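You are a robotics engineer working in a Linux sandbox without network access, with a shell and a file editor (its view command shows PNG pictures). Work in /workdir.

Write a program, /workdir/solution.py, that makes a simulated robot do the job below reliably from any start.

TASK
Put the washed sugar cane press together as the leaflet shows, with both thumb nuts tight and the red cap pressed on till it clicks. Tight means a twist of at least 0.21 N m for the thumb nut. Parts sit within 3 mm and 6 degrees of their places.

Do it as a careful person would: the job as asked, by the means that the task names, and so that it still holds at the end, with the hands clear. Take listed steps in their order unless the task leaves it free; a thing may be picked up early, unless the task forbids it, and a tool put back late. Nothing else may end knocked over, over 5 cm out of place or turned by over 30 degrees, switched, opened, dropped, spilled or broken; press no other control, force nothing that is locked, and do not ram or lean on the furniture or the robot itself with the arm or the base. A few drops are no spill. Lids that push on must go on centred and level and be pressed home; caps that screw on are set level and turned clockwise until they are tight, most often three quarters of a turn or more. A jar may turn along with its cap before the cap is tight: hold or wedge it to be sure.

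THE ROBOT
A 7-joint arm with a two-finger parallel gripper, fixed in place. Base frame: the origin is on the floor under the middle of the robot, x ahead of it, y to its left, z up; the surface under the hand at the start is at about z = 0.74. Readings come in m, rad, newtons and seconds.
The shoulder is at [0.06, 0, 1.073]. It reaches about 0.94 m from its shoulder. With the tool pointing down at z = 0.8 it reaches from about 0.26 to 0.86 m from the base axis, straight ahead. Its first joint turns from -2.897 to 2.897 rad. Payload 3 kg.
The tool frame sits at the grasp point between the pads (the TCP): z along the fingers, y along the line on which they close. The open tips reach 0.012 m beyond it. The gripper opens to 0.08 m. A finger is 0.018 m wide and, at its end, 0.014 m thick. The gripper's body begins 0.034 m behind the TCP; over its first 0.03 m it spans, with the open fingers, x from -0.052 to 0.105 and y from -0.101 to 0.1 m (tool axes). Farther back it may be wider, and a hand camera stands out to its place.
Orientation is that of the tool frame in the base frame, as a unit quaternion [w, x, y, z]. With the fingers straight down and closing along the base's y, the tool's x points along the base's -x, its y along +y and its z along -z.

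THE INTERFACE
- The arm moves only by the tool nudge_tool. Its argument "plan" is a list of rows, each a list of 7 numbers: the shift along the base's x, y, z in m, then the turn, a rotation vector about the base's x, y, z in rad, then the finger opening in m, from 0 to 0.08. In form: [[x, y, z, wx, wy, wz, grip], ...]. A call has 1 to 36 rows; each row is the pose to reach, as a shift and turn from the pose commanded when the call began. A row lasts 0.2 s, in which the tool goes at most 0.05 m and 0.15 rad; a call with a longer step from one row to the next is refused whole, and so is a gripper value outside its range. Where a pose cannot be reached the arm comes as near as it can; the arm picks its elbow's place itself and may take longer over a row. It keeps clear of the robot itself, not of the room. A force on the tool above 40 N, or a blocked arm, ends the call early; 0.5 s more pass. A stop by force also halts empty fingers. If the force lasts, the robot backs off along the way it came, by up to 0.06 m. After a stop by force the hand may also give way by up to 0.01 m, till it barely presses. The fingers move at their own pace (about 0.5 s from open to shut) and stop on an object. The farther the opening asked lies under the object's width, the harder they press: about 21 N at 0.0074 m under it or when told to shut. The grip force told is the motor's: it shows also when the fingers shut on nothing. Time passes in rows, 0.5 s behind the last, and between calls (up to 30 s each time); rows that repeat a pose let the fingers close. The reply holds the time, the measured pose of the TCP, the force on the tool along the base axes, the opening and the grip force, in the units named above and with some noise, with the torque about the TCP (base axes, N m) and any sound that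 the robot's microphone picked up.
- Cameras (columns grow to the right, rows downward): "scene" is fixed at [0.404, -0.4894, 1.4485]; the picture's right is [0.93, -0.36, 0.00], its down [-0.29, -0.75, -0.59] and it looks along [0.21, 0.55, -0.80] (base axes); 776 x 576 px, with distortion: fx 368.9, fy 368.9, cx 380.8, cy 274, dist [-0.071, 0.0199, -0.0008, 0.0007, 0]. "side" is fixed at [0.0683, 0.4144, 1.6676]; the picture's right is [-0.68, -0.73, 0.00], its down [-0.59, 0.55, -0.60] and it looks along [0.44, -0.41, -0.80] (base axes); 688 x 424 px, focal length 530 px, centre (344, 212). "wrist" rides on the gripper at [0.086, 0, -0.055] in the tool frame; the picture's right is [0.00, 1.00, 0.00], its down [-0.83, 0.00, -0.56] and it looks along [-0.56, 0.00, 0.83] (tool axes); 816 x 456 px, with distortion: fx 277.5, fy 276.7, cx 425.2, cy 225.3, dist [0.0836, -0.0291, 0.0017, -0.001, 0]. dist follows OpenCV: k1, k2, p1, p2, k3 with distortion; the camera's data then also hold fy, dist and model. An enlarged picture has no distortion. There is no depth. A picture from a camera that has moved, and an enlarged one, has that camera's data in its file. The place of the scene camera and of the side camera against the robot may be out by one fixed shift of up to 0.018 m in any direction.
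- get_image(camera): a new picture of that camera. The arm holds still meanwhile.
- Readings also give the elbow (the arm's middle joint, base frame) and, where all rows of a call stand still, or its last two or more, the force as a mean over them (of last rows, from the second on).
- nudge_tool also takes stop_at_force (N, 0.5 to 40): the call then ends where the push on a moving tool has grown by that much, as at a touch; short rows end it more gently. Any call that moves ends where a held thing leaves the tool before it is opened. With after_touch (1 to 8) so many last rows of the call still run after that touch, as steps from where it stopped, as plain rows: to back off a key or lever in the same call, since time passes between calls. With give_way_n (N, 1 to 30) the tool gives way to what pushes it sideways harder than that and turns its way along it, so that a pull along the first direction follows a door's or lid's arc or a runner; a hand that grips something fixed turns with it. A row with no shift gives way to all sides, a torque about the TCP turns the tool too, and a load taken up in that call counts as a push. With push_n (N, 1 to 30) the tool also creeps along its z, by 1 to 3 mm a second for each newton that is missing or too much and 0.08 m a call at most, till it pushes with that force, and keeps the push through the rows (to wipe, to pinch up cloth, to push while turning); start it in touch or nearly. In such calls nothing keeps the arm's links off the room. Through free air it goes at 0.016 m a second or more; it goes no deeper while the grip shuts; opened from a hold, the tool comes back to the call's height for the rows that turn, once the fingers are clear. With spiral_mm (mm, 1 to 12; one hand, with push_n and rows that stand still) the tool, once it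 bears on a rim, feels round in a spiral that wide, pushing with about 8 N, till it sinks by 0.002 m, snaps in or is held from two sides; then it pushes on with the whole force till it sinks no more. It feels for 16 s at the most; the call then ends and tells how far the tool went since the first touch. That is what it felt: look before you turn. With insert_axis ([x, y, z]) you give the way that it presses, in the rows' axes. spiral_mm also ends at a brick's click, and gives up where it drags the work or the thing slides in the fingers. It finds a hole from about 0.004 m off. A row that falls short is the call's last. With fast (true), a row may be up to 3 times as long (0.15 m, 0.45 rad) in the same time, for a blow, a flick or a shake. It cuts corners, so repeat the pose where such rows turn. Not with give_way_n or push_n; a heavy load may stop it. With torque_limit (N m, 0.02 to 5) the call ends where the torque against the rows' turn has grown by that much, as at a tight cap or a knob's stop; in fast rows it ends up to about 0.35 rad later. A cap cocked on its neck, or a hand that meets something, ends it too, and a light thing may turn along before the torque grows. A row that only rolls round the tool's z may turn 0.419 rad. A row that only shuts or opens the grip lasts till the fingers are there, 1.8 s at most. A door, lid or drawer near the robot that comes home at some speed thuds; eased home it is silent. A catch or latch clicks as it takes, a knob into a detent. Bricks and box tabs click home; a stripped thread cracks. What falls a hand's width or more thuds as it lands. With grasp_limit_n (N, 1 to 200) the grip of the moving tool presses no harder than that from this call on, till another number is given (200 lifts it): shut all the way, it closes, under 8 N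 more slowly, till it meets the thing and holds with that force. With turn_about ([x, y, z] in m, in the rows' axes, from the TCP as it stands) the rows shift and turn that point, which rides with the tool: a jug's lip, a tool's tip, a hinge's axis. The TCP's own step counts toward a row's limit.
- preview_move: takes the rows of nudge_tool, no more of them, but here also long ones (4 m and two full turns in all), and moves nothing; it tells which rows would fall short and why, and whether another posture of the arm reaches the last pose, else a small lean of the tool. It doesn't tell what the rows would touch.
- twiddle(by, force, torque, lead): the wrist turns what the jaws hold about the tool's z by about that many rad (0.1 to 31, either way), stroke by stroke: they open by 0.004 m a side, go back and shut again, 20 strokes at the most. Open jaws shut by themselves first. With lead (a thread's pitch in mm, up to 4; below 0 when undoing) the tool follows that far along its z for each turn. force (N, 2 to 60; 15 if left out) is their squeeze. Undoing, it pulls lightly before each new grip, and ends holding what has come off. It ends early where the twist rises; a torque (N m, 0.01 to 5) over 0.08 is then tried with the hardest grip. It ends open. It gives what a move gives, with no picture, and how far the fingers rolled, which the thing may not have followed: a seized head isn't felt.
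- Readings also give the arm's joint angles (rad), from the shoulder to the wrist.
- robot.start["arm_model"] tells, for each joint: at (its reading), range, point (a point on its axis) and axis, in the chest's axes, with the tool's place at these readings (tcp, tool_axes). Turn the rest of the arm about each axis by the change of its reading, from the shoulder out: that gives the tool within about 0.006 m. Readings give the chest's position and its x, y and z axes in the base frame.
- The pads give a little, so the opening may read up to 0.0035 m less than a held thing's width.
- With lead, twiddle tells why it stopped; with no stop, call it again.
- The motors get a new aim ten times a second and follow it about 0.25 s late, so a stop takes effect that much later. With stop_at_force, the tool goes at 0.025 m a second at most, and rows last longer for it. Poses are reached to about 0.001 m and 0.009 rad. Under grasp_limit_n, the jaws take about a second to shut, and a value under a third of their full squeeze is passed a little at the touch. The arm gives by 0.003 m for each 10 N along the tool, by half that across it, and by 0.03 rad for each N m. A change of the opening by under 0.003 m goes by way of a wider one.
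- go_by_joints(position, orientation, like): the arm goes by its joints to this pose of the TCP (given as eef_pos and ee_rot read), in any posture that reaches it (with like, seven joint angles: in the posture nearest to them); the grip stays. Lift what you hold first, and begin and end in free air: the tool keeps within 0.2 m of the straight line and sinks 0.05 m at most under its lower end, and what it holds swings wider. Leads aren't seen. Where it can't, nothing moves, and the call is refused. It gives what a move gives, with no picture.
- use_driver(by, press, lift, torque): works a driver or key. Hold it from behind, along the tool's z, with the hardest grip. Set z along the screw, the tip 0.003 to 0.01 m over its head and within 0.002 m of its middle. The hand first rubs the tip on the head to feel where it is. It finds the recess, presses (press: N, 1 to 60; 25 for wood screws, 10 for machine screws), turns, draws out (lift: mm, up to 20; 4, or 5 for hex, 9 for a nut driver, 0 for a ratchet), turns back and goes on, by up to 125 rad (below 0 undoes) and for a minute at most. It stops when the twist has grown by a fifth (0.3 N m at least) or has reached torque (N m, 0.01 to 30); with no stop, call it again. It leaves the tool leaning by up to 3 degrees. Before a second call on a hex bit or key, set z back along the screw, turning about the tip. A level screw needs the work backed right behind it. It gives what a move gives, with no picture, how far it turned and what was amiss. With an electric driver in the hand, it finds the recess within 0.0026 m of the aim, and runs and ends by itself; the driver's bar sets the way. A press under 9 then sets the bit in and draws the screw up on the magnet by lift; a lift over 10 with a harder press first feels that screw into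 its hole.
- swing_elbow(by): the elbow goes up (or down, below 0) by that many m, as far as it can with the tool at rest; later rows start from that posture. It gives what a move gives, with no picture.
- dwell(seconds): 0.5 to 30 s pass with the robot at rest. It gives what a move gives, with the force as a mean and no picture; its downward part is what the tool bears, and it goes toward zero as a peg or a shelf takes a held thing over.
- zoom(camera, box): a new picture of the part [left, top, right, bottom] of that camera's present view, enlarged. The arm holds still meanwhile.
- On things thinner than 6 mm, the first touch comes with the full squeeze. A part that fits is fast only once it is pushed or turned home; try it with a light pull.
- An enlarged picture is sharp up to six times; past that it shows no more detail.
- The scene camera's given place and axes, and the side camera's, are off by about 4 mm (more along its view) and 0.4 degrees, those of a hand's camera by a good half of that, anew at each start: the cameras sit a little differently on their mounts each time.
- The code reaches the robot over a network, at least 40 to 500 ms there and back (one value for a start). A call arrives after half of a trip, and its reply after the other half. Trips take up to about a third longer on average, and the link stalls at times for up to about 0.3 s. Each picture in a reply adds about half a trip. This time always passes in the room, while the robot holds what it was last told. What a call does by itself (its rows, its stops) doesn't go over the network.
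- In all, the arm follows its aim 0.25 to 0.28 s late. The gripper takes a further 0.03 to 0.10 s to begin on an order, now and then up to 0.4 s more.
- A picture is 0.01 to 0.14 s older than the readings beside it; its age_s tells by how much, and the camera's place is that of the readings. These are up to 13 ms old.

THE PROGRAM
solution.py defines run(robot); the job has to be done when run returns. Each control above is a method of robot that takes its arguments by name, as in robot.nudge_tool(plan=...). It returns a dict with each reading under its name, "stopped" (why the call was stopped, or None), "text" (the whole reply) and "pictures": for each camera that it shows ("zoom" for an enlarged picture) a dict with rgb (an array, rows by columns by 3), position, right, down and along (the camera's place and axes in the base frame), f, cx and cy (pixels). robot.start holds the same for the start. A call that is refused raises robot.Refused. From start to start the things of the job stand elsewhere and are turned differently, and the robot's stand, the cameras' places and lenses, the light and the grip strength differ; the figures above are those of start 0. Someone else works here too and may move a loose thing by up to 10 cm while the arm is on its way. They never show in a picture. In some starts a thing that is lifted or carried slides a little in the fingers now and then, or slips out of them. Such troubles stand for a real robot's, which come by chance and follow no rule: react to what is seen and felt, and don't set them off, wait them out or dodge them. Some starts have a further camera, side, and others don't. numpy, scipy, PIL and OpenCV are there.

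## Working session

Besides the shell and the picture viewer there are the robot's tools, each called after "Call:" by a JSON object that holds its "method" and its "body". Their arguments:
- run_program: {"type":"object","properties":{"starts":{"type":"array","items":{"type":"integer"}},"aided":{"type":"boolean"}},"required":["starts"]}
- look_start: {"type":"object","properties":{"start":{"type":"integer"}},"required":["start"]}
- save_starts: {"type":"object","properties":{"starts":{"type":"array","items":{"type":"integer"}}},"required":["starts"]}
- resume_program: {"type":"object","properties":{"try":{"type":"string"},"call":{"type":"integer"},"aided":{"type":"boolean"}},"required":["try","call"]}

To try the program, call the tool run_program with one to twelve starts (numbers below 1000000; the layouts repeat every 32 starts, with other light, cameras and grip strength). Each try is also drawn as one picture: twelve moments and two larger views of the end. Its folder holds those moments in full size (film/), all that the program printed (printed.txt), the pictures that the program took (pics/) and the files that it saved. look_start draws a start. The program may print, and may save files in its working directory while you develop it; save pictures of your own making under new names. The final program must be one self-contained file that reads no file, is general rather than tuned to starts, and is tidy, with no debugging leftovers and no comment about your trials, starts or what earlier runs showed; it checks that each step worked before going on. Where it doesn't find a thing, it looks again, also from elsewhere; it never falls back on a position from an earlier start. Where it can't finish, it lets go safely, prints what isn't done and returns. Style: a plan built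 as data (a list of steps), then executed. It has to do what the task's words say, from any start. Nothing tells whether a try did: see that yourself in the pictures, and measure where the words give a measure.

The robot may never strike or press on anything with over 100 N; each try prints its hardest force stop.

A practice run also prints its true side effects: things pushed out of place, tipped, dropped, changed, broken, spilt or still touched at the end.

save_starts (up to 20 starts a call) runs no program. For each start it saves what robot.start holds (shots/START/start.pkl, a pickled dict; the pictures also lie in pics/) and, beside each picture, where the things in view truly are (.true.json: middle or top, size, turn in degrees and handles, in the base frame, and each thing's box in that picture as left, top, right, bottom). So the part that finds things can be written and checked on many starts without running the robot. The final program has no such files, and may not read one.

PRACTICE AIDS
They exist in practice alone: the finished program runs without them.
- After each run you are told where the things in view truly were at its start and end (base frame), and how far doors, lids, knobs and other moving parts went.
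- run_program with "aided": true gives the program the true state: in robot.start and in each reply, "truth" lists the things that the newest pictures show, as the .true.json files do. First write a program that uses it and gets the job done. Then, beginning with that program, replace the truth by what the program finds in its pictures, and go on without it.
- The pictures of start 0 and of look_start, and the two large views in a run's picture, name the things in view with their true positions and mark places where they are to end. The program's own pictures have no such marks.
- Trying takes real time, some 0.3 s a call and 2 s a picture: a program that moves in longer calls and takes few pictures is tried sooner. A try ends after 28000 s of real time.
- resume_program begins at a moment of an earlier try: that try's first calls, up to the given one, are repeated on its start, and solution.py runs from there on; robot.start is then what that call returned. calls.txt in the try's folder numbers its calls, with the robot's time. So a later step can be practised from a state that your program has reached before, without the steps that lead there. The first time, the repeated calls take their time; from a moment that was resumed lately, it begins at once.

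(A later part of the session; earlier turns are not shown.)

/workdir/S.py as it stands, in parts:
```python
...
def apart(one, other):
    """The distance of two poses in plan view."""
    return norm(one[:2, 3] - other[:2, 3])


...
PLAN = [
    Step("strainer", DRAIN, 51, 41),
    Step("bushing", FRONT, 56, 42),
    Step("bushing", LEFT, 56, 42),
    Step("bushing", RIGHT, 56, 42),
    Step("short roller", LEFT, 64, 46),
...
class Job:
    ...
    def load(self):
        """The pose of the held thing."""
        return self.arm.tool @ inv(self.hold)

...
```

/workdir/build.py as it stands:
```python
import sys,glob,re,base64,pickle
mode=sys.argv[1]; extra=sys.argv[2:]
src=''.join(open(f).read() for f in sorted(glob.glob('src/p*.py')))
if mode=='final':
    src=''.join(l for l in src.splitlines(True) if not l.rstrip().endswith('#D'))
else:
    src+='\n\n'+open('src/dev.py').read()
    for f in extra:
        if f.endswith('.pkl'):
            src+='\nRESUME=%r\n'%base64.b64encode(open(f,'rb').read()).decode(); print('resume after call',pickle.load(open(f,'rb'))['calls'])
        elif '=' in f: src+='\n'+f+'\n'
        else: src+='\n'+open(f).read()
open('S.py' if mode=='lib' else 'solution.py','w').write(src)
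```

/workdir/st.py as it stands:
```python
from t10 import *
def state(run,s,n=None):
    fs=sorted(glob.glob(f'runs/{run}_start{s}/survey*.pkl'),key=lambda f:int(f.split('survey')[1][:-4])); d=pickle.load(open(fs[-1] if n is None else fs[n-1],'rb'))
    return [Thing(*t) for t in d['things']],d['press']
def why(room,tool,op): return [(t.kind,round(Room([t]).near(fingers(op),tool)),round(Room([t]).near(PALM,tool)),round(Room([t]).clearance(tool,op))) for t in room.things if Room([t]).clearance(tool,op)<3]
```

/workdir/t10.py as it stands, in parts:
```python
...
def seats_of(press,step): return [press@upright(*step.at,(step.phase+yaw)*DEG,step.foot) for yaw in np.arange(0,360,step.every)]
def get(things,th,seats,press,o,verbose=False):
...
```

View /workdir/tmp/a.png

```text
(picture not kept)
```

```bash
cd /workdir && cat src/p4_arm.py; cat src/p3_detect.py
```

```text
# ---------------------------------------------------------------- the arm

DOWN = turn(y=np.pi)
ROLL_MIDDLE, ROLL_SWING = 45 * DEG, 159 * DEG
SHORT = "it fell short"


def azimuth(place):
    return heading(place[:3, 3] - SHOULDER)


def posture(tool):
    """A tool pose as the arm feels it: its lean (outward frame) and its roll from the outward line."""
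    axes = turn(z=-azimuth(tool)) @ tool @ DOWN
    sideways = np.cross((0, 0, 1), axes[:3, 2])
    lean = unit(sideways) * tilt(axes)
    roll = heading((turn(*-lean) @ axes)[:3, 0])
    return lean, ROLL_MIDDLE + wrap(roll - ROLL_MIDDLE)


def wrist(tool):
    axis, outward = tool[:3, 2], turn(z=azimuth(tool))[:3, 0]
    return tool[:3, 3] - 207 * axis - 88 * unit(outward - axis * (outward @ axis))


def stretch(tool):
    return norm(wrist(tool) - SHOULDER)


def reachable(tool):
    lean, roll = posture(tool)
    return 228 < stretch(tool) < 711 and abs(roll - ROLL_MIDDLE) < ROLL_SWING - 0.5 * abs(lean[0])


def awkward(tool):
    """A cost that grows with a sideways lean and toward the limits of the wrist's roll and of the reach."""
    lean, roll = posture(tool)
    return (lean[0] / 0.6) ** 2 + ((roll - ROLL_MIDDLE) / ROLL_SWING) ** 4 + (max(stretch(tool) - 690, 0) / 12) ** 2


def within_reach(tool):
    excess = stretch(tool) - np.clip(stretch(tool), 228, 711)
    return pose(-excess * unit(wrist(tool) - SHOULDER) * (1, 1, 0)) @ tool


def between(start, end):
    """Poses from start to end, a row apart, that roll the way the wrist allows and keep off the stand."""
    (lean0, roll0), (lean1, roll1) = posture(start), posture(end)
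    swing = abs(roll1 - roll0 + wrap(azimuth(end) - azimuth(start))) + norm(lean1 - lean0)
    count = int(max(norm(end[:3, 3] - start[:3, 3]) / 32, swing / 0.125)) + 1
    nearest = min(320, *(norm((each[:3, 3] - SHOULDER)[:2]) for each in (start, end)))
    poses = []
    for share in np.arange(1, count + 1) / count:
        place = start[:3, 3] + share * (end[:3, 3] - start[:3, 3])
        outward = (place - SHOULDER)[:2]
        place[:2] = SHOULDER[:2] + unit(outward) * max(norm(outward), nearest)
        poses.append(pose(place) @ turn(z=heading(outward)) @ turn(*(lean0 + share * (lean1 - lean0)))
                     @ turn(z=roll0 + share * (roll1 - roll0)) @ DOWN)
    return poses


def viewpoint(target, facing, slant, distance):
    """The tool's pose at which the camera looks at a target, by slant from straight down."""
    aim = turn(z=facing) @ turn(y=-slant) @ DOWN
    tool = turn(z=facing) @ turn(y=26 * DEG - slant) @ DOWN
    return pose(target - distance * aim[:3, 2] - tool[:3, :3] @ MOUNT[:3, 3]) @ tool


class Arm:
    """The robot's controls, in the frame in which the hand camera reports its place."""

    def __init__(self, robot):
        self.robot = robot
        self.fix = np.eye(4)
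        self.reply = robot.start
        self.sounds = ""
        self.opening = 80.0
        self.wide = View(robot.start["pictures"]["wrist"])
        self.skew = np.zeros(3)
        self.skew = (self.wide.reported @ inv(MOUNT) - self.tool)[:3, 3]
        self.aim = self.tool

    @property
    def tool(self):
        w, x, y, z = self.reply["ee_rot"]
        return pose(1000 * np.array(self.reply["eef_pos"]) - TABLE + self.skew,
                    Rotation.from_quat((x, y, z, w)).as_matrix())

    @property
    def gap(self):
        return 1000 * self.reply["grip_width"]

    @property
    def heard_click(self):
        return "snap" in self.sounds or "click" in self.sounds

    def call(self, control, **arguments):
        self.reply = getattr(self.robot, control)(**arguments)
        self.sounds += "".join(row for row in self.reply["text"].splitlines() if row.startswith("heard"))
        trace_call(self, control, arguments)  #D
        return self.reply["stopped"]

    def follow(self, poses, opening=None, **options):
        """Go through the poses. Gives the reason if the arm was stopped on its way."""
        self.opening = self.opening if opening is None else float(np.clip(opening, 0, 80))
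        poses = self.spaced(poses)
        while poses:
            rows = []
            for target in poses[:36]:
                rotation = turn_between(self.aim, target)
                if norm(rotation) > 2.9:
                    break
                rows.append([*((target - self.aim)[:3, 3] / 1000).tolist(), *rotation.tolist(),
                             self.opening / 1000])
            stopped = self.call("nudge_tool", plan=rows, **options)
            self.aim, poses = poses[len(rows) - 1], poses[len(rows):]
            if stopped or "push_n" in options or norm((self.tool - self.aim)[:3, 3]) > 6 \
                    or norm(turn_between(self.tool, self.aim)) > 0.06:
                self.aim = self.tool
                return stopped or (None if "push_n" in options else SHORT)
        return None

    def spaced(self, poses):
        """The poses, with more put in where a step would be too long for one row."""
        last, result = self.aim, []
        for target in poses:
            move, rotation = (target - last)[:3, 3], turn_between(last, target)
            count = int(max(norm(move) / 48, norm(rotation) / 0.145)) + 1
            result += [pose(last[:3, 3] + k / count * move, turn(*k / count * rotation)[:3, :3] @ last[:3, :3])
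                       for k in range(1, count + 1)]
            last = target
        return result

    def grip(self, opening):
        return self.follow([self.aim] * 3, opening)

    def settle(self, target, within, point=np.eye(4)):
        """Work off the sideways miss that the joints' friction leaves, for a point that rides with the tool."""
        for _ in range(4):
            miss = ((target - self.tool) @ point)[:2, 3]
            if norm(miss) < within:
                break
            self.follow([shift(*0.8 * miss) @ self.aim] * 2)

    @property
    def winding(self):
        """How far the first and third joints have turned against each other."""
        return abs(self.reply["joint angles"][2])

    def unwind(self):
        """Bring the elbow back over the line from the shoulder to the hand."""
        if self.winding > 1.2:
            self.follow([within_reach(shift(z=max(360 - self.aim[2, 3], 0)) @ self.aim)])
            joints = self.reply["joint angles"]
            like = [float(azimuth(self.tool)), 0.0, 0.0, joints[3], 0.0, joints[5], joints[6]]
            with suppress(self.robot.Refused):
                self.call("go_by_joints", position=list(self.reply["eef_pos"]),
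                          orientation=list(self.reply["ee_rot"]), like=like)
            self.aim = self.tool
        elif self.winding > 0.5:
            self.call("swing_elbow", by=0.2)

    def picture(self, camera="wrist"):
        picture = self.robot.get_image(camera=camera)["pictures"][camera]
        trace_picture(self, picture)  #D
        return View(picture, self.fix, self.gap) if camera == "wrist" else View(picture)

    def zoom(self, points, border=8.0):
        """An enlarged picture of the hand camera that shows these points and border mm around them."""
        self.wide.pose = self.tool @ MOUNT @ self.fix
        pixels = self.wide.project(points)
        middle = np.clip((pixels.min(axis=0) + pixels.max(axis=0)) / 2, 20, self.wide.size - 20)
        half = np.ptp(pixels, axis=0) / 2 + border * self.wide.scale(points.mean(axis=0))
        half = np.maximum(half, self.wide.size / 12)
        box = [*np.maximum(middle - half, 0), *np.minimum(middle + half, self.wide.size)]
        picture = self.robot.zoom(camera="wrist", box=[round(side) for side in box])["pictures"]["zoom"]
        trace_picture(self, picture)  #D
        return View(picture, self.fix, self.gap)


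# ---------------------------------------------------------------- finding things

CELL = 3.0
BENCH = (-276, 400, -585, 585)    # the part of the table that is searched, in the press's frame
FAMILIES = (("carton",), ("leaflet",), ("holder",), ("plate",), ("crank",), ("gear",), ("cap",),
            ("bushing", "nut"), ("strainer",), ("short roller", "long roller"))
SEARCHES = [*((family, SHAPES[family[0]].tint, 0.33) for family in FAMILIES),
            (("bushing", "nut"), "any", 0.42)]    # kinds, colour and least mark; glare may bleach brass


def attitudes(shape):
    """The ways in which a thing may be turned after a fall."""
    notch = np.clip(5.5 / shape.size, 5 * DEG, 18 * DEG)
    tip = max(notch, 9 * DEG)
    for lean in np.linspace(0, shape.topple * DEG, round(shape.topple * DEG / tip) + 1):
        bearings = np.linspace(0, 2 * np.pi, int(2 * np.pi * np.sin(lean) / tip) + 1, endpoint=False)
        for bearing, yaw in product(bearings, np.arange(0, shape.period or notch, notch)):
            for rest in shape.rests if shape.topple < 90 else shape.rests[:1]:
                yield turn(*lean * turn(z=bearing)[:2, 0]) @ turn(z=yaw) @ pose(axes=rest[:3, :3])


def jolts(shape):
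    """Small changes of pose that shake a fit out of a false rest."""
    steps = np.diag([6, 4, 4, 10 * DEG, 4 * DEG, 4 * DEG])
    return [shift(*shape.middle) @ twist(step) @ shift(*-shape.middle) for step in (*steps, *-steps)]


class Chart:
    """A piece of the table seen from above, put together from views."""

    def __init__(self, frame, bounds, views):
        self.frame, self.views = frame, views
        x, y = np.meshgrid(np.arange(*bounds[:2], CELL), np.arange(*bounds[2:], CELL))
        self.cells = np.dstack([x, y, 0 * x])
        self.tints = [self.classify(view) for view in views]

    def points(self, z):
        return carry(self.frame, self.cells + (0, 0, z))

    def classify(self, view):
        """Masks of a view's colours, judged against the table's colour."""
        image = np.log(cv2.GaussianBlur(view.rgb.astype(np.float32), (0, 0), 0.7) + 8)
        green = (image[..., 1] - image[..., 0] > 0.11) & (image[..., 1] - image[..., 2] > 0.03)
        ground = carry(self.frame, np.dstack(np.meshgrid(span(220, 10) - 50, span(580, 10), [0])))
        seen = look_up(image, view.project(ground))[view.shows(ground)]
        r, g, b = cv2.split(image - np.median(seen, axis=0).astype(np.float32) if len(seen) else image)
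        red = r - g > 0.6
        gold = (g - b > 0.2) & ~green
        plain = ~(red | gold | green)
        busy = norm(np.concatenate(view.slopes(1.0), axis=2), axis=2) > 7
        steel = plain & ((2 * g - b - r < -0.065) | busy)
        return {"green": green, "red": red, "gold": gold, "dark": plain & (g < -0.6), "steel": steel,
                "any": ~plain | busy}

    def tint(self, name, z):
        """How much of a colour each cell shows at a height, over all views that see it."""
        total, weight, points = 0.0, 1e-3, self.points(z)
        for view, masks in zip(self.views, self.tints):
            pixels = view.project(points)
            sharpness = (400 / norm(points - view.eye, axis=2)) ** 2
            total = total + sharpness * look_up(masks[name] * view.clear, pixels)
            weight = weight + sharpness * look_up(view.clear, pixels)
        return (total / weight).astype(np.float32)

    def matches(self, evidence, marks, yaws, taken, count):
        """The poses at which the marks, turned by one of yaws, cover most and their surroundings least."""
        half = int(norm(marks[:, :2], axis=1).max() / CELL) + 5
        fits = []
        for yaw in yaws:
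            inner = np.zeros((2 * half + 1,) * 2, np.float32)
            inner[tuple(np.round(carry(turn(z=yaw), marks)[:, 1::-1] / CELL + half).astype(int).T)] = 1
            inner = cv2.morphologyEx(inner, cv2.MORPH_CLOSE, np.ones((3, 3) if half < 40 else (7, 7)))
            outer = cv2.dilate(inner, np.ones((3, 3)), iterations=3) - inner
            fits.append(cv2.filter2D(evidence, -1, inner / inner.sum() - 0.8 * outer / outer.sum(),
                                     borderType=cv2.BORDER_REPLICATE))
        best, which = np.max(fits, axis=0) * ~taken, np.argmax(fits, axis=0)
        found = []
        while len(found) < count and best.max() > 0.15:
            cell = np.unravel_index(best.argmax(), best.shape)
            found.append((best[cell], self.frame @ upright(*self.cells[cell][:2], yaws[which[cell]])))
            best[norm(self.cells - self.cells[cell], axis=2) < max(22, half)] = 0
        return found

    def offers(self, kinds, known, count, tint):
        """For each likely spot, a (mark, thing) of each of these kinds that look alike."""
        shape, offers = SHAPES[kinds[0]], []
        for rest in shape.rests:
            cloud, level = carry(rest, shape.cloud), carry(rest, np.array([[0, 0, shape.level]]))[0, 2]
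            cloud = cloud[abs(cloud[:, 2] - level) < 45]
            size = norm(cloud[:, :2], axis=1).max()
            step, notch = max(2.0, size / 40), max(5 / size, 3 * DEG)
            period = shape.period if abs(rest[2, 2]) > 0.99 else 2 * np.pi
            yaws = span(min(period / 2, shape.swing), notch) if period > 1 else [0.0]
            doubt = np.pi / 2 if shape.round else 4 * notch
            turns = [turn(z=yaw + flip) for yaw in span(min(period / 2, doubt), notch)
                     for flip in ((0, np.pi) if np.ptp(yaws) > 4 else (0,))]
            taken = np.any([(thing.distance(self.points(level)) < 8) | (thing.distance(self.points(3)) < 6)
                            for thing in known], axis=0)
            evidence = self.tint(tint, level)
            for colour, start in self.matches(evidence, cloud, yaws, taken, count + (2 if size > 90 else 14)):
                places = grid_of(start @ rest, start, span(5 * step, step), span(size / 6 + 3 * step, step),
                                 turns=turns)
                offers.append([])
                for kind in kinds:
                    place = places[rank(SHAPES[kind], places, self.views, step).argmax()]
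                    place = refine(SHAPES[kind], place, self.views, (3, 3, 0, 0, 0, 0.05 * (period > 0)),
                                   (3, 2.5, 2, 2), place @ inv(rest))[0]
                    mark = rank(SHAPES[kind], place[None], self.views, 1.0)[0] + 0.3 * colour
                    offers[-1].append((mark, Thing(kind, place)))
        return offers

    def search(self, wanted, known):
        """Finds up to so many things of each kind, clear of those that are known."""
        found = []
        for family, tint, least in SEARCHES:
            lacking = wanted - Counter(thing.kind for thing in found)
            kinds = [kind for kind in family if lacking[kind]]
            count, chosen = sum(lacking[kind] for kind in kinds), []
            offers = self.offers(kinds, known + found, count, tint) if kinds else []
            for offer in sorted(offers, key=lambda offer: -max(mark for mark, _ in offer)):
                mark, thing = max(offer, key=lambda each: each[0])
                others = known + found + [each[0][1] for each in chosen]
                free = all((other.distance(thing.cloud) < 1).mean() < 0.12 for other in others)
                trace_offer(offer, free)  #D
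                if free and mark > least and len(chosen) < count:
                    chosen.append(offer)
            chosen.sort(key=lambda offer: offer[-1][0] - offer[0][0])
            found += [offer[0 if index < lacking[kinds[0]] else -1][1] for index, offer in enumerate(chosen)]
        return found

    def relief(self, known, border):
        """The height of the upright things among the known, on these cells and a border of more cells."""
        rows, columns = (np.arange(-border, count + border) * CELL for count in self.cells.shape[:2])
        points = carry(self.frame, np.dstack(np.meshgrid(columns, rows, [0])) + self.cells[0, 0])
        heights = np.zeros(points.shape[:2], np.float32)
        for thing in (thing for thing in known if tilt(thing.place) < 10 * DEG):
            x, y, _ = np.moveaxis(carry(inv(thing.place), points), -1, 0)
            for solid in thing.shape.solids:
                heights = np.maximum(heights, (beside(solid, x, y) < -1) * (thing.place[2, 3] + solid[6]))
        return heights

    def landings(self, shape, known):
        """Stacks of the poses in which a fallen thing may rest on the table, on the press or sunk in a hole."""
        border = int(shape.size / CELL) + 1
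        ground, (rows, columns) = self.relief(known, border), self.cells.shape[:2]
        skip = 1 + (shape.size > 65)
        for attitude in attitudes(shape):
            cloud = carry(attitude, shape.cloud - shape.middle)
            below = np.full((2 * border + 1,) * 2, np.inf)
            np.minimum.at(below, tuple(np.round(cloud[:, 1::-1] / CELL + border).astype(int).T), cloud[:, 2])
            z = reduce(np.maximum, (ground[i:i + rows:skip, j:j + columns:skip] - below[i, j]
                                    for i, j in np.argwhere(below < np.inf)))
            middles = np.dstack([self.cells[::skip, ::skip, :2], z]).reshape(-1, 3)
            if tilt(attitude) < 40 * DEG:
                perched = middles[middles[:, 2] + below.min() > 48]
                middles = np.vstack([middles, *(perched - (0, 0, down) for down in (5, 10, 15))])
            places = np.repeat([attitude @ shift(*-shape.middle)], len(middles), axis=0)
            places[:, :3, 3] += middles
            yield self.frame @ places

    def coloured(self, shape, places):
        """The share of a thing's surface that shows its colour, at each of the places."""
        shares = [[look_up(masks[tint] * view.clear, view.project(carry(places, probes))).mean(axis=1)
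                   for view, masks in zip(self.views, self.tints)] for tint, probes in shape.probes]
        return np.mean(shares, axis=1).min(axis=0)

    def hunt(self, kind, known):
        """The likeliest pose of a thing that may lie any way up, as (mark, thing)."""
        shape, likely = SHAPES[kind], []
        for places in self.landings(shape, known):
            colours = self.coloured(shape, places)
            likeliest = (colours > max(0.4, colours.max() - 0.35)).nonzero()
            places, colours = places[likeliest], colours[likeliest]
            tiles = (places[:, :2, 3] - places[:, :2, 3].min(axis=0, initial=9999)) // 90 @ (1, 100)
            for tile in np.unique(tiles):
                members = np.flatnonzero(tiles == tile)
                marks = rank(shape, places[members], self.views, CELL + shape.size / 50, most=70)
                marks += 0.3 * colours[members]
                likely += [(marks[i], places[members[i]].copy()) for i in np.argsort(-marks)[:3]]
        starts = []
        for _, place in sorted(likely, key=lambda each: -each[0]):
            near = [other for other in starts if norm(carry(place - other, shape.middle[None])) < 8]
            if len(starts) < 48 and len(near) < 24 and sum(place[:3, 2] @ other[:3, 2] > 0.9 for other in near) < 2:
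                starts.append(place)
        if not starts:
            return 0.0, None
        fits = [self.fitted(kind, start, known) for start in starts]
        for changes in (shape.twins, *[jolts(shape)] * 3 * (not shape.round)):
            best = max(fits, key=lambda fit: fit[0])[1].place
            fits += [self.fitted(kind, best @ change, known) for change in changes]
        trace_hunt(self, [None] + fits, known)  #D
        mark, thing = max(fits, key=lambda fit: fit[0])
        for floor in (0, FLOOR):
            rest = come_to_rest(shape, thing.place, floor)
            if norm(carry(rest - thing.place, shape.cloud), axis=1).max() < 3:
                thing.place = rest
        return mark, thing

    def fitted(self, kind, start, known):
        """A thing fitted freely to the views, as (mark, thing). The mark is 0 where a known thing is."""
        shape = SHAPES[kind]
        thing = Thing(kind, refine(shape, start, self.views, (3, 3, 3, 0.2, 0.2, 0.1 * bool(shape.period)),
                                   (4, 3, 2, 1.5, 1, 0.7, 0.5), start @ shift(*shape.middle), screens_of(known))[0])
        free = all(norm(other.middle - thing.middle) > 9 for other in known)
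        return credit(thing, known, self.views) if free else 0.0, thing


def spot_press(view):
    """The likeliest pose of the press in a view, by its green rim and sockets, with a mark up to 1."""
    chart = Chart(np.eye(4), (-100, 1000, -750, 950), [view])
    green, best = chart.tint("green", 50), (0.0, None)
    cells = np.dstack(np.meshgrid(span(135, CELL), span(135, CELL), [0]))
    for yaw in np.arange(0, 360, 6) * DEG:
        x, y, _ = np.moveaxis(carry(turn(z=-yaw), cells), -1, 0)
        edge = beside(slab(*TRAY, 0, 0), x, y)
        socket = np.min([np.hypot(x - at[0], y - at[1]) for at in SOCKETS], axis=0)
        zones = (0.6, (edge < 1) & (edge > -6)), (0.4, socket < 17), (-1.0, (edge < -12) & (socket > 25))
        fit = cv2.filter2D(green, -1, sum(weight * zone / zone.sum() for weight, zone in zones))
        if fit.max() > best[0]:
            best = fit.max(), upright(*chart.cells[np.unravel_index(fit.argmax(), fit.shape)][:2], yaw)
    return best


def calibrate(press, views):
    """From views all round the press: its pose, the camera's true place on its mount, and the support."""
    shape = SHAPES["press"]
    places = grid_of(press, press, span(34, 2), span(34, 2), turns=[turn(z=yaw) for yaw in span(6 * DEG, 3 * DEG)])
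    fits = [best_fit(shape, places, [view], 2, (8, 8, 8, 0.01, 0.01, 0.05)) for view in views]
    rows = np.vstack([support ** 2 * np.hstack([np.eye(3, 2), -view.pose[:3, :3], fit[:3, 3:]])
                      for view, (fit, support) in zip(views, fits)])
    x, y, *offset = np.linalg.lstsq(rows[:, :5], rows[:, 5], rcond=None)[0]
    press = upright(x, y, heading(sum(support ** 2 * fit[:3, 0] for fit, support in fits)))
    for view in views:
        view.pose = view.pose @ shift(*offset)
    press, support, change = refine(shape, press, views, (5, 5, 0, 0, 0, 0.05),
                                    (2, 1.5, 1, 0.7, 0.5, 0.5, 0.4, 0.35), mount_slack=(4, 4, 4, 0.006, 0.006, 0.006))
    log('calib', np.array([s for _, s in fits]), ps(press), support, (shift(*offset) @ change)[:3, 3], 1000 * turn_between(np.eye(4), change))  #D
    return press, inv(views[0].reported) @ views[0].pose @ change, support
```

```bash
cd /workdir && export OMP_NUM_THREADS=1 OPENBLAS_NUM_THREADS=1 && python3 build.py lib && cat t10.py | head -40; cat t17.py; sed -n 336,366p runs/027_start163/log.txt | grep -v "#\|skew" | cut -c1-260;  sed -n 196,232p runs/027_start175/log.txt | grep -v "#\|skew" | cut -c1-260; grep -n "plate\|short r" runs/027_start163/log.txt | head -3; grep -h "#.*F" runs/027_start175/log.txt | sed -n 120,128p | cut -c1-150
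```

```text
from t8 import *
def spots_of(press):
    x,y=np.meshgrid(np.arange(-210,170,20.),np.arange(-500,501,20.)); spots=carry(press,np.column_stack([x.ravel(),y.ravel(),0*x.ravel()]))
    r=norm((spots-SHOULDER)[:,:2],axis=1); return spots[(r>400)&(r<700)]
def seats_of(press,step): return [press@upright(*step.at,(step.phase+yaw)*DEG,step.foot) for yaw in np.arange(0,360,step.every)]
def get(things,th,seats,press,o,verbose=False):
    for _ in range(6):
        t=time.time(); room=Room(things)
        try: w=next_move(room,th,seats,spots_of(press))
        except Trouble: o.append('%s STUCK r%d %s t%.0f'%(th.kind,norm((th.place[:3,3]-SHOULDER)[:2]),carry(inv(press),mid(th)[None])[0,:2].round(),time.time()-t)); return None
        if w.place is None: return w.grip
        l,r=posture(w.thing.place@w.grip.tool); l2,r2=posture(w.place@w.grip.tool)
        if verbose or w.grip.cost>7 or w.thing is not th or tilt(th.place)>1 or time.time()-t>5 or not w.grip.width: o.append('%s%s r%d tilt%d>%d lean%d,%d>%d,%d z%.0f c%.0f t%.0f'%('BLOCKER ' if w.thing is not th else '' if w.grip.width else 'SHOVE %d '%apart(w.place,th.place),w.thing.kind,norm((w.thing.place[:3,3]-SHOULDER)[:2]),np.degrees(tilt(w.thing.place)),np.degrees(tilt(w.place)),*np.degrees(l[:2]),*np.degrees(l2[:2]),w.grip.tool[2,3],w.grip.cost,time.time()-t))
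        w.thing.place=come_to_rest(w.thing.shape,w.place) if w.grip.width else w.place
    o.append('LOOP')
def sim(TT,press,name):
    things=[Thing('press',press,True)]+TT; o=[]; t0=time.time()
    for step in PLAN:
        kind=step.kind; seats=seats_of(press,step)
        th=min((t for t in things if t.kind==kind and not t.fixed),key=lambda t:(not direct(Room(things),t,seats,1),apart(t.place,press)),default=None)
        if th is None: o.append('no '+kind); continue
        g=get(things,th,seats,press,o); room=Room(things)
        if g and g.cost>5: o.append('%s tight %.1f off %d open %d'%(kind,g.cost,g.tool[1,3],g.opening-g.width))
        th.place=room.without(th).best_place(seats,g.tool,g.width+8) if g else seats[0]; th.fixed=True
        if g:
            c=room.without(th).admits(th.place@g.tool,g.width+8)
            if c<0: o.append('seat %s %.1f'%(kind,c))
    print(name,'t%.0f'%(time.time()-t0),'; '.join(o),flush=True)
if __name__=='__main__':
  for s in map(int,sys.argv[1:]):
    d=load(glob.glob(f'runs/*_start{s}/data.pkl')[0])
    sim(true_things(d['truth']),d['press'],s)
# fallen-part solvability: python3 t17.py where kinds n0 n1     (where: tray|table)
from t15 import *
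RESTS={'bushing':(0,180,90,73),'strainer':(0,180,80),'nut':(180,180,90,0),'cap':(0,180,90),'gear':(0,),'short roller':(90,),'long roller':(90,),'crank':(0,1,2),'plate':(0,)}
def scene(seed,kind,where):
    rng=np.random.default_rng(seed); press,T=TR[list(TR)[seed%12]]
    things=[Thing('press',press,True)]+[Thing(k,p) for k,p in T]
    idx=rng.choice([i for i,s in enumerate(PLAN) if s.kind==kind])
    for step in PLAN[:idx+1]:
        th=min((t for t in things if t.kind==step.kind and not t.fixed),key=lambda t:apart(t.place,press))
        if step is not PLAN[idx]: th.place=seats_of(press,step)[0]; th.fixed=True
    r=RESTS[kind][seed//12%len(RESTS[kind])] if where=='cycle' else rng.choice(RESTS[kind])
    for _ in range(5000):
        rest=th.shape.rests[r] if kind=='crank' else turn(y=r*DEG)
        rest=above(rest,-lowest(th.shape.solids,rest)); m=carry(rest,th.shape.middle[None])[0]; rest=shift(-m[0],-m[1])@rest
        x,y,z=(rng.uniform(-95,44),rng.uniform(-105,105),40.3) if where=='tray' else (rng.uniform(60,215),rng.uniform(-200,200),0) if where=='back' else (rng.uniform(-200,130),rng.uniform(-260,260),0)
        th.place=press@upright(x,y,rng.uniform(0,6.28),z)@rest
        if min(o.distance(th.cloud).min() for o in things if o is not th)>0.05 and 300<norm((th.middle-SHOULDER)[:2])<900: return things,th,press,PLAN[idx],(round(x),round(y),int(r),round(norm((th.middle-SHOULDER)[:2])))
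if __name__=='__main__':
  for kind in sys.argv[2].replace('_',' ').split(','):
    ok=n=0; t0=time.time(); bad=[]
    for seed in range(int(sys.argv[3]),int(sys.argv[4])):
        sc=scene(seed,kind,sys.argv[1])
        if not sc: continue
        things,th,press,step,info=sc; o=[]; g=get(things,th,seats_of(press,step),press,o,True); n+=1; ok+=g is not None
        if g is None or len(sys.argv)>5: bad.append('%d:%s%s'%(seed,str(info).replace(' ','').replace('np.int64',''),''.join(x[0] if x[0].isupper() else 'm' if 'STUCK' not in x else '' for x in o)))
    print(kind,'%d/%d'%(ok,n),'t%.0f'%((time.time()-t0)/max(n,1)),*bad,flush=True)
TROUBLE the plate slipped out of the fingers
  hunt5 plate 0.17 (352.4 425.5 52.8 yaw 110.7 tilt 25.9) plate 0.17 (352.4 425.5 52.8 yaw 110.7 tilt 25.9)
  found carton 1103,296; leaflet 725,488 L; holder 361,614; plate 279,425; crank 188,524; gear 646,158; gear 819,200; cap 618,65; nut 447,242; nut 547,113
  hunt6 plate 0.88 (283.0 423.4 8.7 yaw 130.6 tilt 17.4) plate 0.88 (283.0 423.5 8.7 yaw 130.6 tilt 17.4)
TROUBLE the hand finds no way to grip the plate
TROUBLE the short roller slipped out of the fingers
  hunt1 short roller 0.17 (519.4 2.2 42.9 yaw 9.6 tilt 45.0) short roller 0.16 (529.6 20.0 43.2 yaw 5.8 tilt 42.5)
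  hunt2 long roller 0.15 (524.0 -157.8 43.5 yaw -5.0 tilt 34.6) long roller 0.15 (518.4 -158.8 48.0 yaw -6.3 tilt 37.9)
  found carton 939,-519; leaflet 815,-143 L; holder 696,196; plate 565,238; crank 481,166; gear 429,-123; gear 509,-445; gear 741,-352; cap 368,-287; nut 557,-554; nut 365,-210; short r 792,478 L; long ro 724,35
  hunt3 short roller 0.63 (791.7 476.0 23.5 yaw 64.5 tilt 90.4) short roller 0.63 (791.8 476.0 23.5 yaw 64.4 tilt 90.4)
  hunt4 long roller 0.54 (791.9 476.1 23.4 yaw 63.9 tilt 90.3) long roller 0.54 (791.9 476.1 23.4 yaw 63.9 tilt 90.3)
TROUBLE the hand finds no way to grip the short roller
27:  found carton 1103,296; leaflet 725,488 L; holder 360,613; plate 315,500; crank 208,504; gear 646,158; gear 819,200; gear 515,523; cap 618,65; bushing 676,-13; bushing 784,333; bushing 701,312; nut 547,113; nut 446,241; straine 725,94; short r 381,300; short r 481,687; long ro 232,390
82:  found carton 1103,296; leaflet 728,486 L; holder 360,613; plate 315,500; crank 208,504; gear 646,158; gear 819,200; gear 515,523; cap 618,65; bushing 729,408; bushing 784,333; bushing 676,-13; nut 547,113; nut 446,241; short r 481,687; short r 381,300; long ro 231,390
175:  found carton 1103,296; leaflet 725,489 L; holder 360,613; plate 315,500; crank 208,504; gear 646,158; gear 819,200; gear 515,523; cap 618,65; bushing 710,254; nut 446,241; nut 548,114; short r 381,300; short r 481,687; long ro 231,390
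   #168 t458 nu 2 (779.7 444.6 208.5 roll -22.8 lean -9.6,-22.3) w79.8 F0,1,-0.7 T0.02,0.00,0.01 q0.7,-0.1,0.5 
   #169 t464 nu 24 (564.8 -111.6 295.0 roll 94.6 lean -1.8,-0.4) w79.8 F0,-0,-0.9 T-0.03,0.01,0.04 q0.0,-0.2,-1.6 
   #171 t469 nu 18 (535.0 -67.9 293.6 roll 0.1 lean -0.2,1.8) w79.8 F1,0,0.4 T0.01,-0.05,-0.03 q-0.0,-0.1,0.0 
   #173 t474 nu 16 (564.1 -34.6 292.8 roll -74.2 lean 1.6,0.7) w79.8 F-0,-0,0.0 T-0.03,-0.01,0.03 q-0.1,-0.0,1.3 
   #175 t509 nu 21 (480.5 -513.6 317.3 roll 25.7 lean -7.2,14.2) w79.8 F1,-0,0.8 T0.00,0.00,0.00 q-0.6,-0.3,-0.5 
   #177 t514 nu 14 (479.5 -252.0 318.0 roll 5.6 lean -1.7,15.5) w79.8 F-0,-0,0.2 T-0.01,-0.05,0.00 q-0.3,-0.2,-0.1 
   #179 t518 nu 14 (479.6 9.3 318.0 roll -26.5 lean 6.6,14.2) w79.8 F0,1,-0.9 T0.00,0.01,0.02 q-0.1,0.1,0.4 
   #181 t522 nu 14 (479.4 268.9 317.1 roll -57.7 lean 13.0,8.7) w79.8 F1,0,0.4 T-0.01,0.03,-0.01 q0.2,0.3,0.8 
   #183 t526 nu 12 (688.2 268.5 316.5 roll -48.6 lean 11.8,10.6) w79.8 F-0,0,0.4 T0.04,-0.02,0.02 q0.2,0.3,0.8 
```

```bash
cd /workdir && export OMP_NUM_THREADS=1 OPENBLAS_NUM_THREADS=1 && grep -A14 " grip plate" runs/024_start140/log.txt | cut -c1-170 | tail -14; grep -A12 " grip long roller" runs/024_start140/log.txt | cut -c1-170 | tail -7
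cat > tmp/d1.py <<'E'
import sys; sys.path.insert(0,'.')
from st import *
import S
from dataclasses import replace
def test(run,s,kind,place):
    things,press=state(run,s,2)
    th=min((t for t in things if t.kind==kind and not t.fixed),key=lambda t:apart(t.place,place))
    h=pickle.load(open(f'runs/{run}_start{s}/'+HUNT,'rb')); 
    th.place=place
    step=[p for p in PLAN if p.kind==kind][0]; o=[]
    g=get(things,th,seats_of(press,step),press,o,True); print(s,g is not None,o)
h=pickle.load(open('runs/027_start163/hunt6.pkl','rb')); print(type(h), h.keys() if hasattr(h,'keys') else len(h))
E
python3 tmp/d1.py; grep -n "def trace_hunt" -A12 src/dev.py | cut -c1-240
```

```text
   #223 t470 nu 1 (134.2 570.9 145.5 roll 74.7 lean 0.4,0.1) w76.1 F-1,0,0.8 T-0.01,-0.01,0.00 q1.5,-0.0,-1.3 
   #224 t476 nu 4 stop_=8 (135.9 570.8 27.3 roll 74.8 lean 0.4,0.1) w76.1 F0,1,-1.1 T-0.02,0.02,-0.01 q1.5,-0.0,-1.3 
   #225 t477 nu 2 (132.3 570.5 27.5 roll 74.5 lean 0.4,0.1) w76.1 F-0,0,-0.2 T0.00,0.02,-0.02 q1.5,-0.0,-1.3 
   #226 t478 nu 3 stop_=6 (131.4 570.3 17.9 roll 74.4 lean 0.4,0.1) w76.1 F0,-1,0.4 T0.04,-0.04,-0.02 q1.5,-0.0,-1.3 
   #227 t480 nu 3 (131.5 570.2 18.1 roll 74.3 lean 0.3,0.3) w57.8 G23 F0,0,-0.1 T-0.04,0.03,0.01 q1.5,-0.0,-1.3 
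   #228 t484 nu 19 (478.6 383.4 208.0 roll 92.7 lean 0.3,0.2) w57.8 G24 F0,1,-3.7 T0.01,0.01,0.00 q1.0,-0.3,-1.7 
   skew [0.23, 0.19, -0.23]
   twins 0.98
  fit33 hold 0.98 d [-0.21, 0.24, 0.39] rot [-0.1, -0.2, 0.1] 
 askew 0.0
   #230 t486 nu 2 (478.6 383.5 199.4 roll 92.7 lean 0.3,0.2) w57.8 G23 F-0,-0,-3.7 T-0.04,-0.05,-0.03 q1.0,-0.3,-1.7 
   #231 t486 nu 2 stop_=10 (479.5 382.5 191.5 roll 92.9 lean 0.3,0.3) w57.8 G25 F-0,0,-2.8 T0.00,-0.02,0.06 q1.0,-0.3,-1.7 
   #232 t488 nu 2 (480.9 383.2 191.5 roll 92.9 lean 0.3,0.3) w57.8 G24 F-0,-0,-3.5 T0.02,0.00,0.00 q1.0,-0.3,-1.7 
   #233 t488 nu 2 (480.6 382.1 192.6 roll 93.0 lean 0.3,0.3) w57.8 G24 F1,-0,-2.8 T-0.02,-0.02,0.01 q1.0,-0.3,-1.7 
   twins 0.85
  fit30 hold 0.85 d [-0.7, -0.01, -0.09] rot [0.1, -0.6, -0.0] 
 askew 0.0
   #212 t452 nu 2 (469.3 369.7 216.9 roll 92.9 lean -0.5,0.2) w11.0 G24 F-0,0,-4.3 T0.02,0.00,0.00 q1.5,-0.8,-1.8 
   #213 t454 nu 10 stop_=10 (468.9 369.2 169.0 roll 92.9 lean -0.5,0.2) w11.0 G24 F1,-0,-4.3 T0.03,0.02,0.00 q1.5,-0.7,-1.8 
   #214 t455 nu 2 (468.9 370.3 168.6 roll 92.8 lean -0.5,0.3) w11.0 G24 F0,-0,-5.0 T-0.01,0.01,-0.03 q1.5,-0.7,-1.8 
   #215 t456 nu 2 (469.9 370.3 168.4 roll 92.9 lean -0.5,0.3) w11.0 G24 F0,-1,-4.5 T0.04,-0.02,-0.01 q1.5,-0.7,-1.8 
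<class 'dict'> dict_keys(['frame', 'cells', 'known', 'fits', 'views'])
55:def trace_hunt(chart,fits,known):
56-    HUNTS.append(fits)
57-    if 'job' not in _STATE: return
58-    _STATE['hunts']=n=_STATE.get('hunts',0)+1; fits=sorted(fits[1:],key=lambda f:-f[0])
59-    log('  hunt%d'%n,*['%s %.2f %s'%(t.kind,m,ps(t.place)) for m,t in fits[:2]])
60-    keep('hunt%d'%n,dict(frame=chart.frame,cells=(chart.cells[0,0],chart.cells[-1,-1]),known=[(t.kind,t.place,t.fixed) for t in known],fits=[(m,t.kind,t.place) for m,t in fits],views=[dict(rgb=cv2.imencode('.png',v.rgb)[1],view={k:x for 
61-    if fits: cv2.imwrite('hunt%d.jpg'%n,overlay(chart.views,fits[0][1]))
62-def overlay(views,t,size=260):
63-    out=[]
64-    for v in views:
65-        c=carry(t.place,t.shape.middle[None])[0]; k=size/(2.9*t.shape.size*v.scale(c)); p0=v.project(c)
66-        im=cv2.warpAffine(cv2.cvtColor(v.rgb,cv2.COLOR_RGB2BGR),np.array([[k,0,size/2-k*p0[0]],[0,k,size/2-k*p0[1]]]),(size,size),flags=cv2.INTER_CUBIC)
67-        for p in (v.project(carry(t.place,sighted(t.shape,t.place,v)[:,:3]))-p0)*k+size/2: cv2.circle(im,(int(p[0]*16),int(p[1]*16)),14,(0,0,255),-1,cv2.LINE_AA,4)
```

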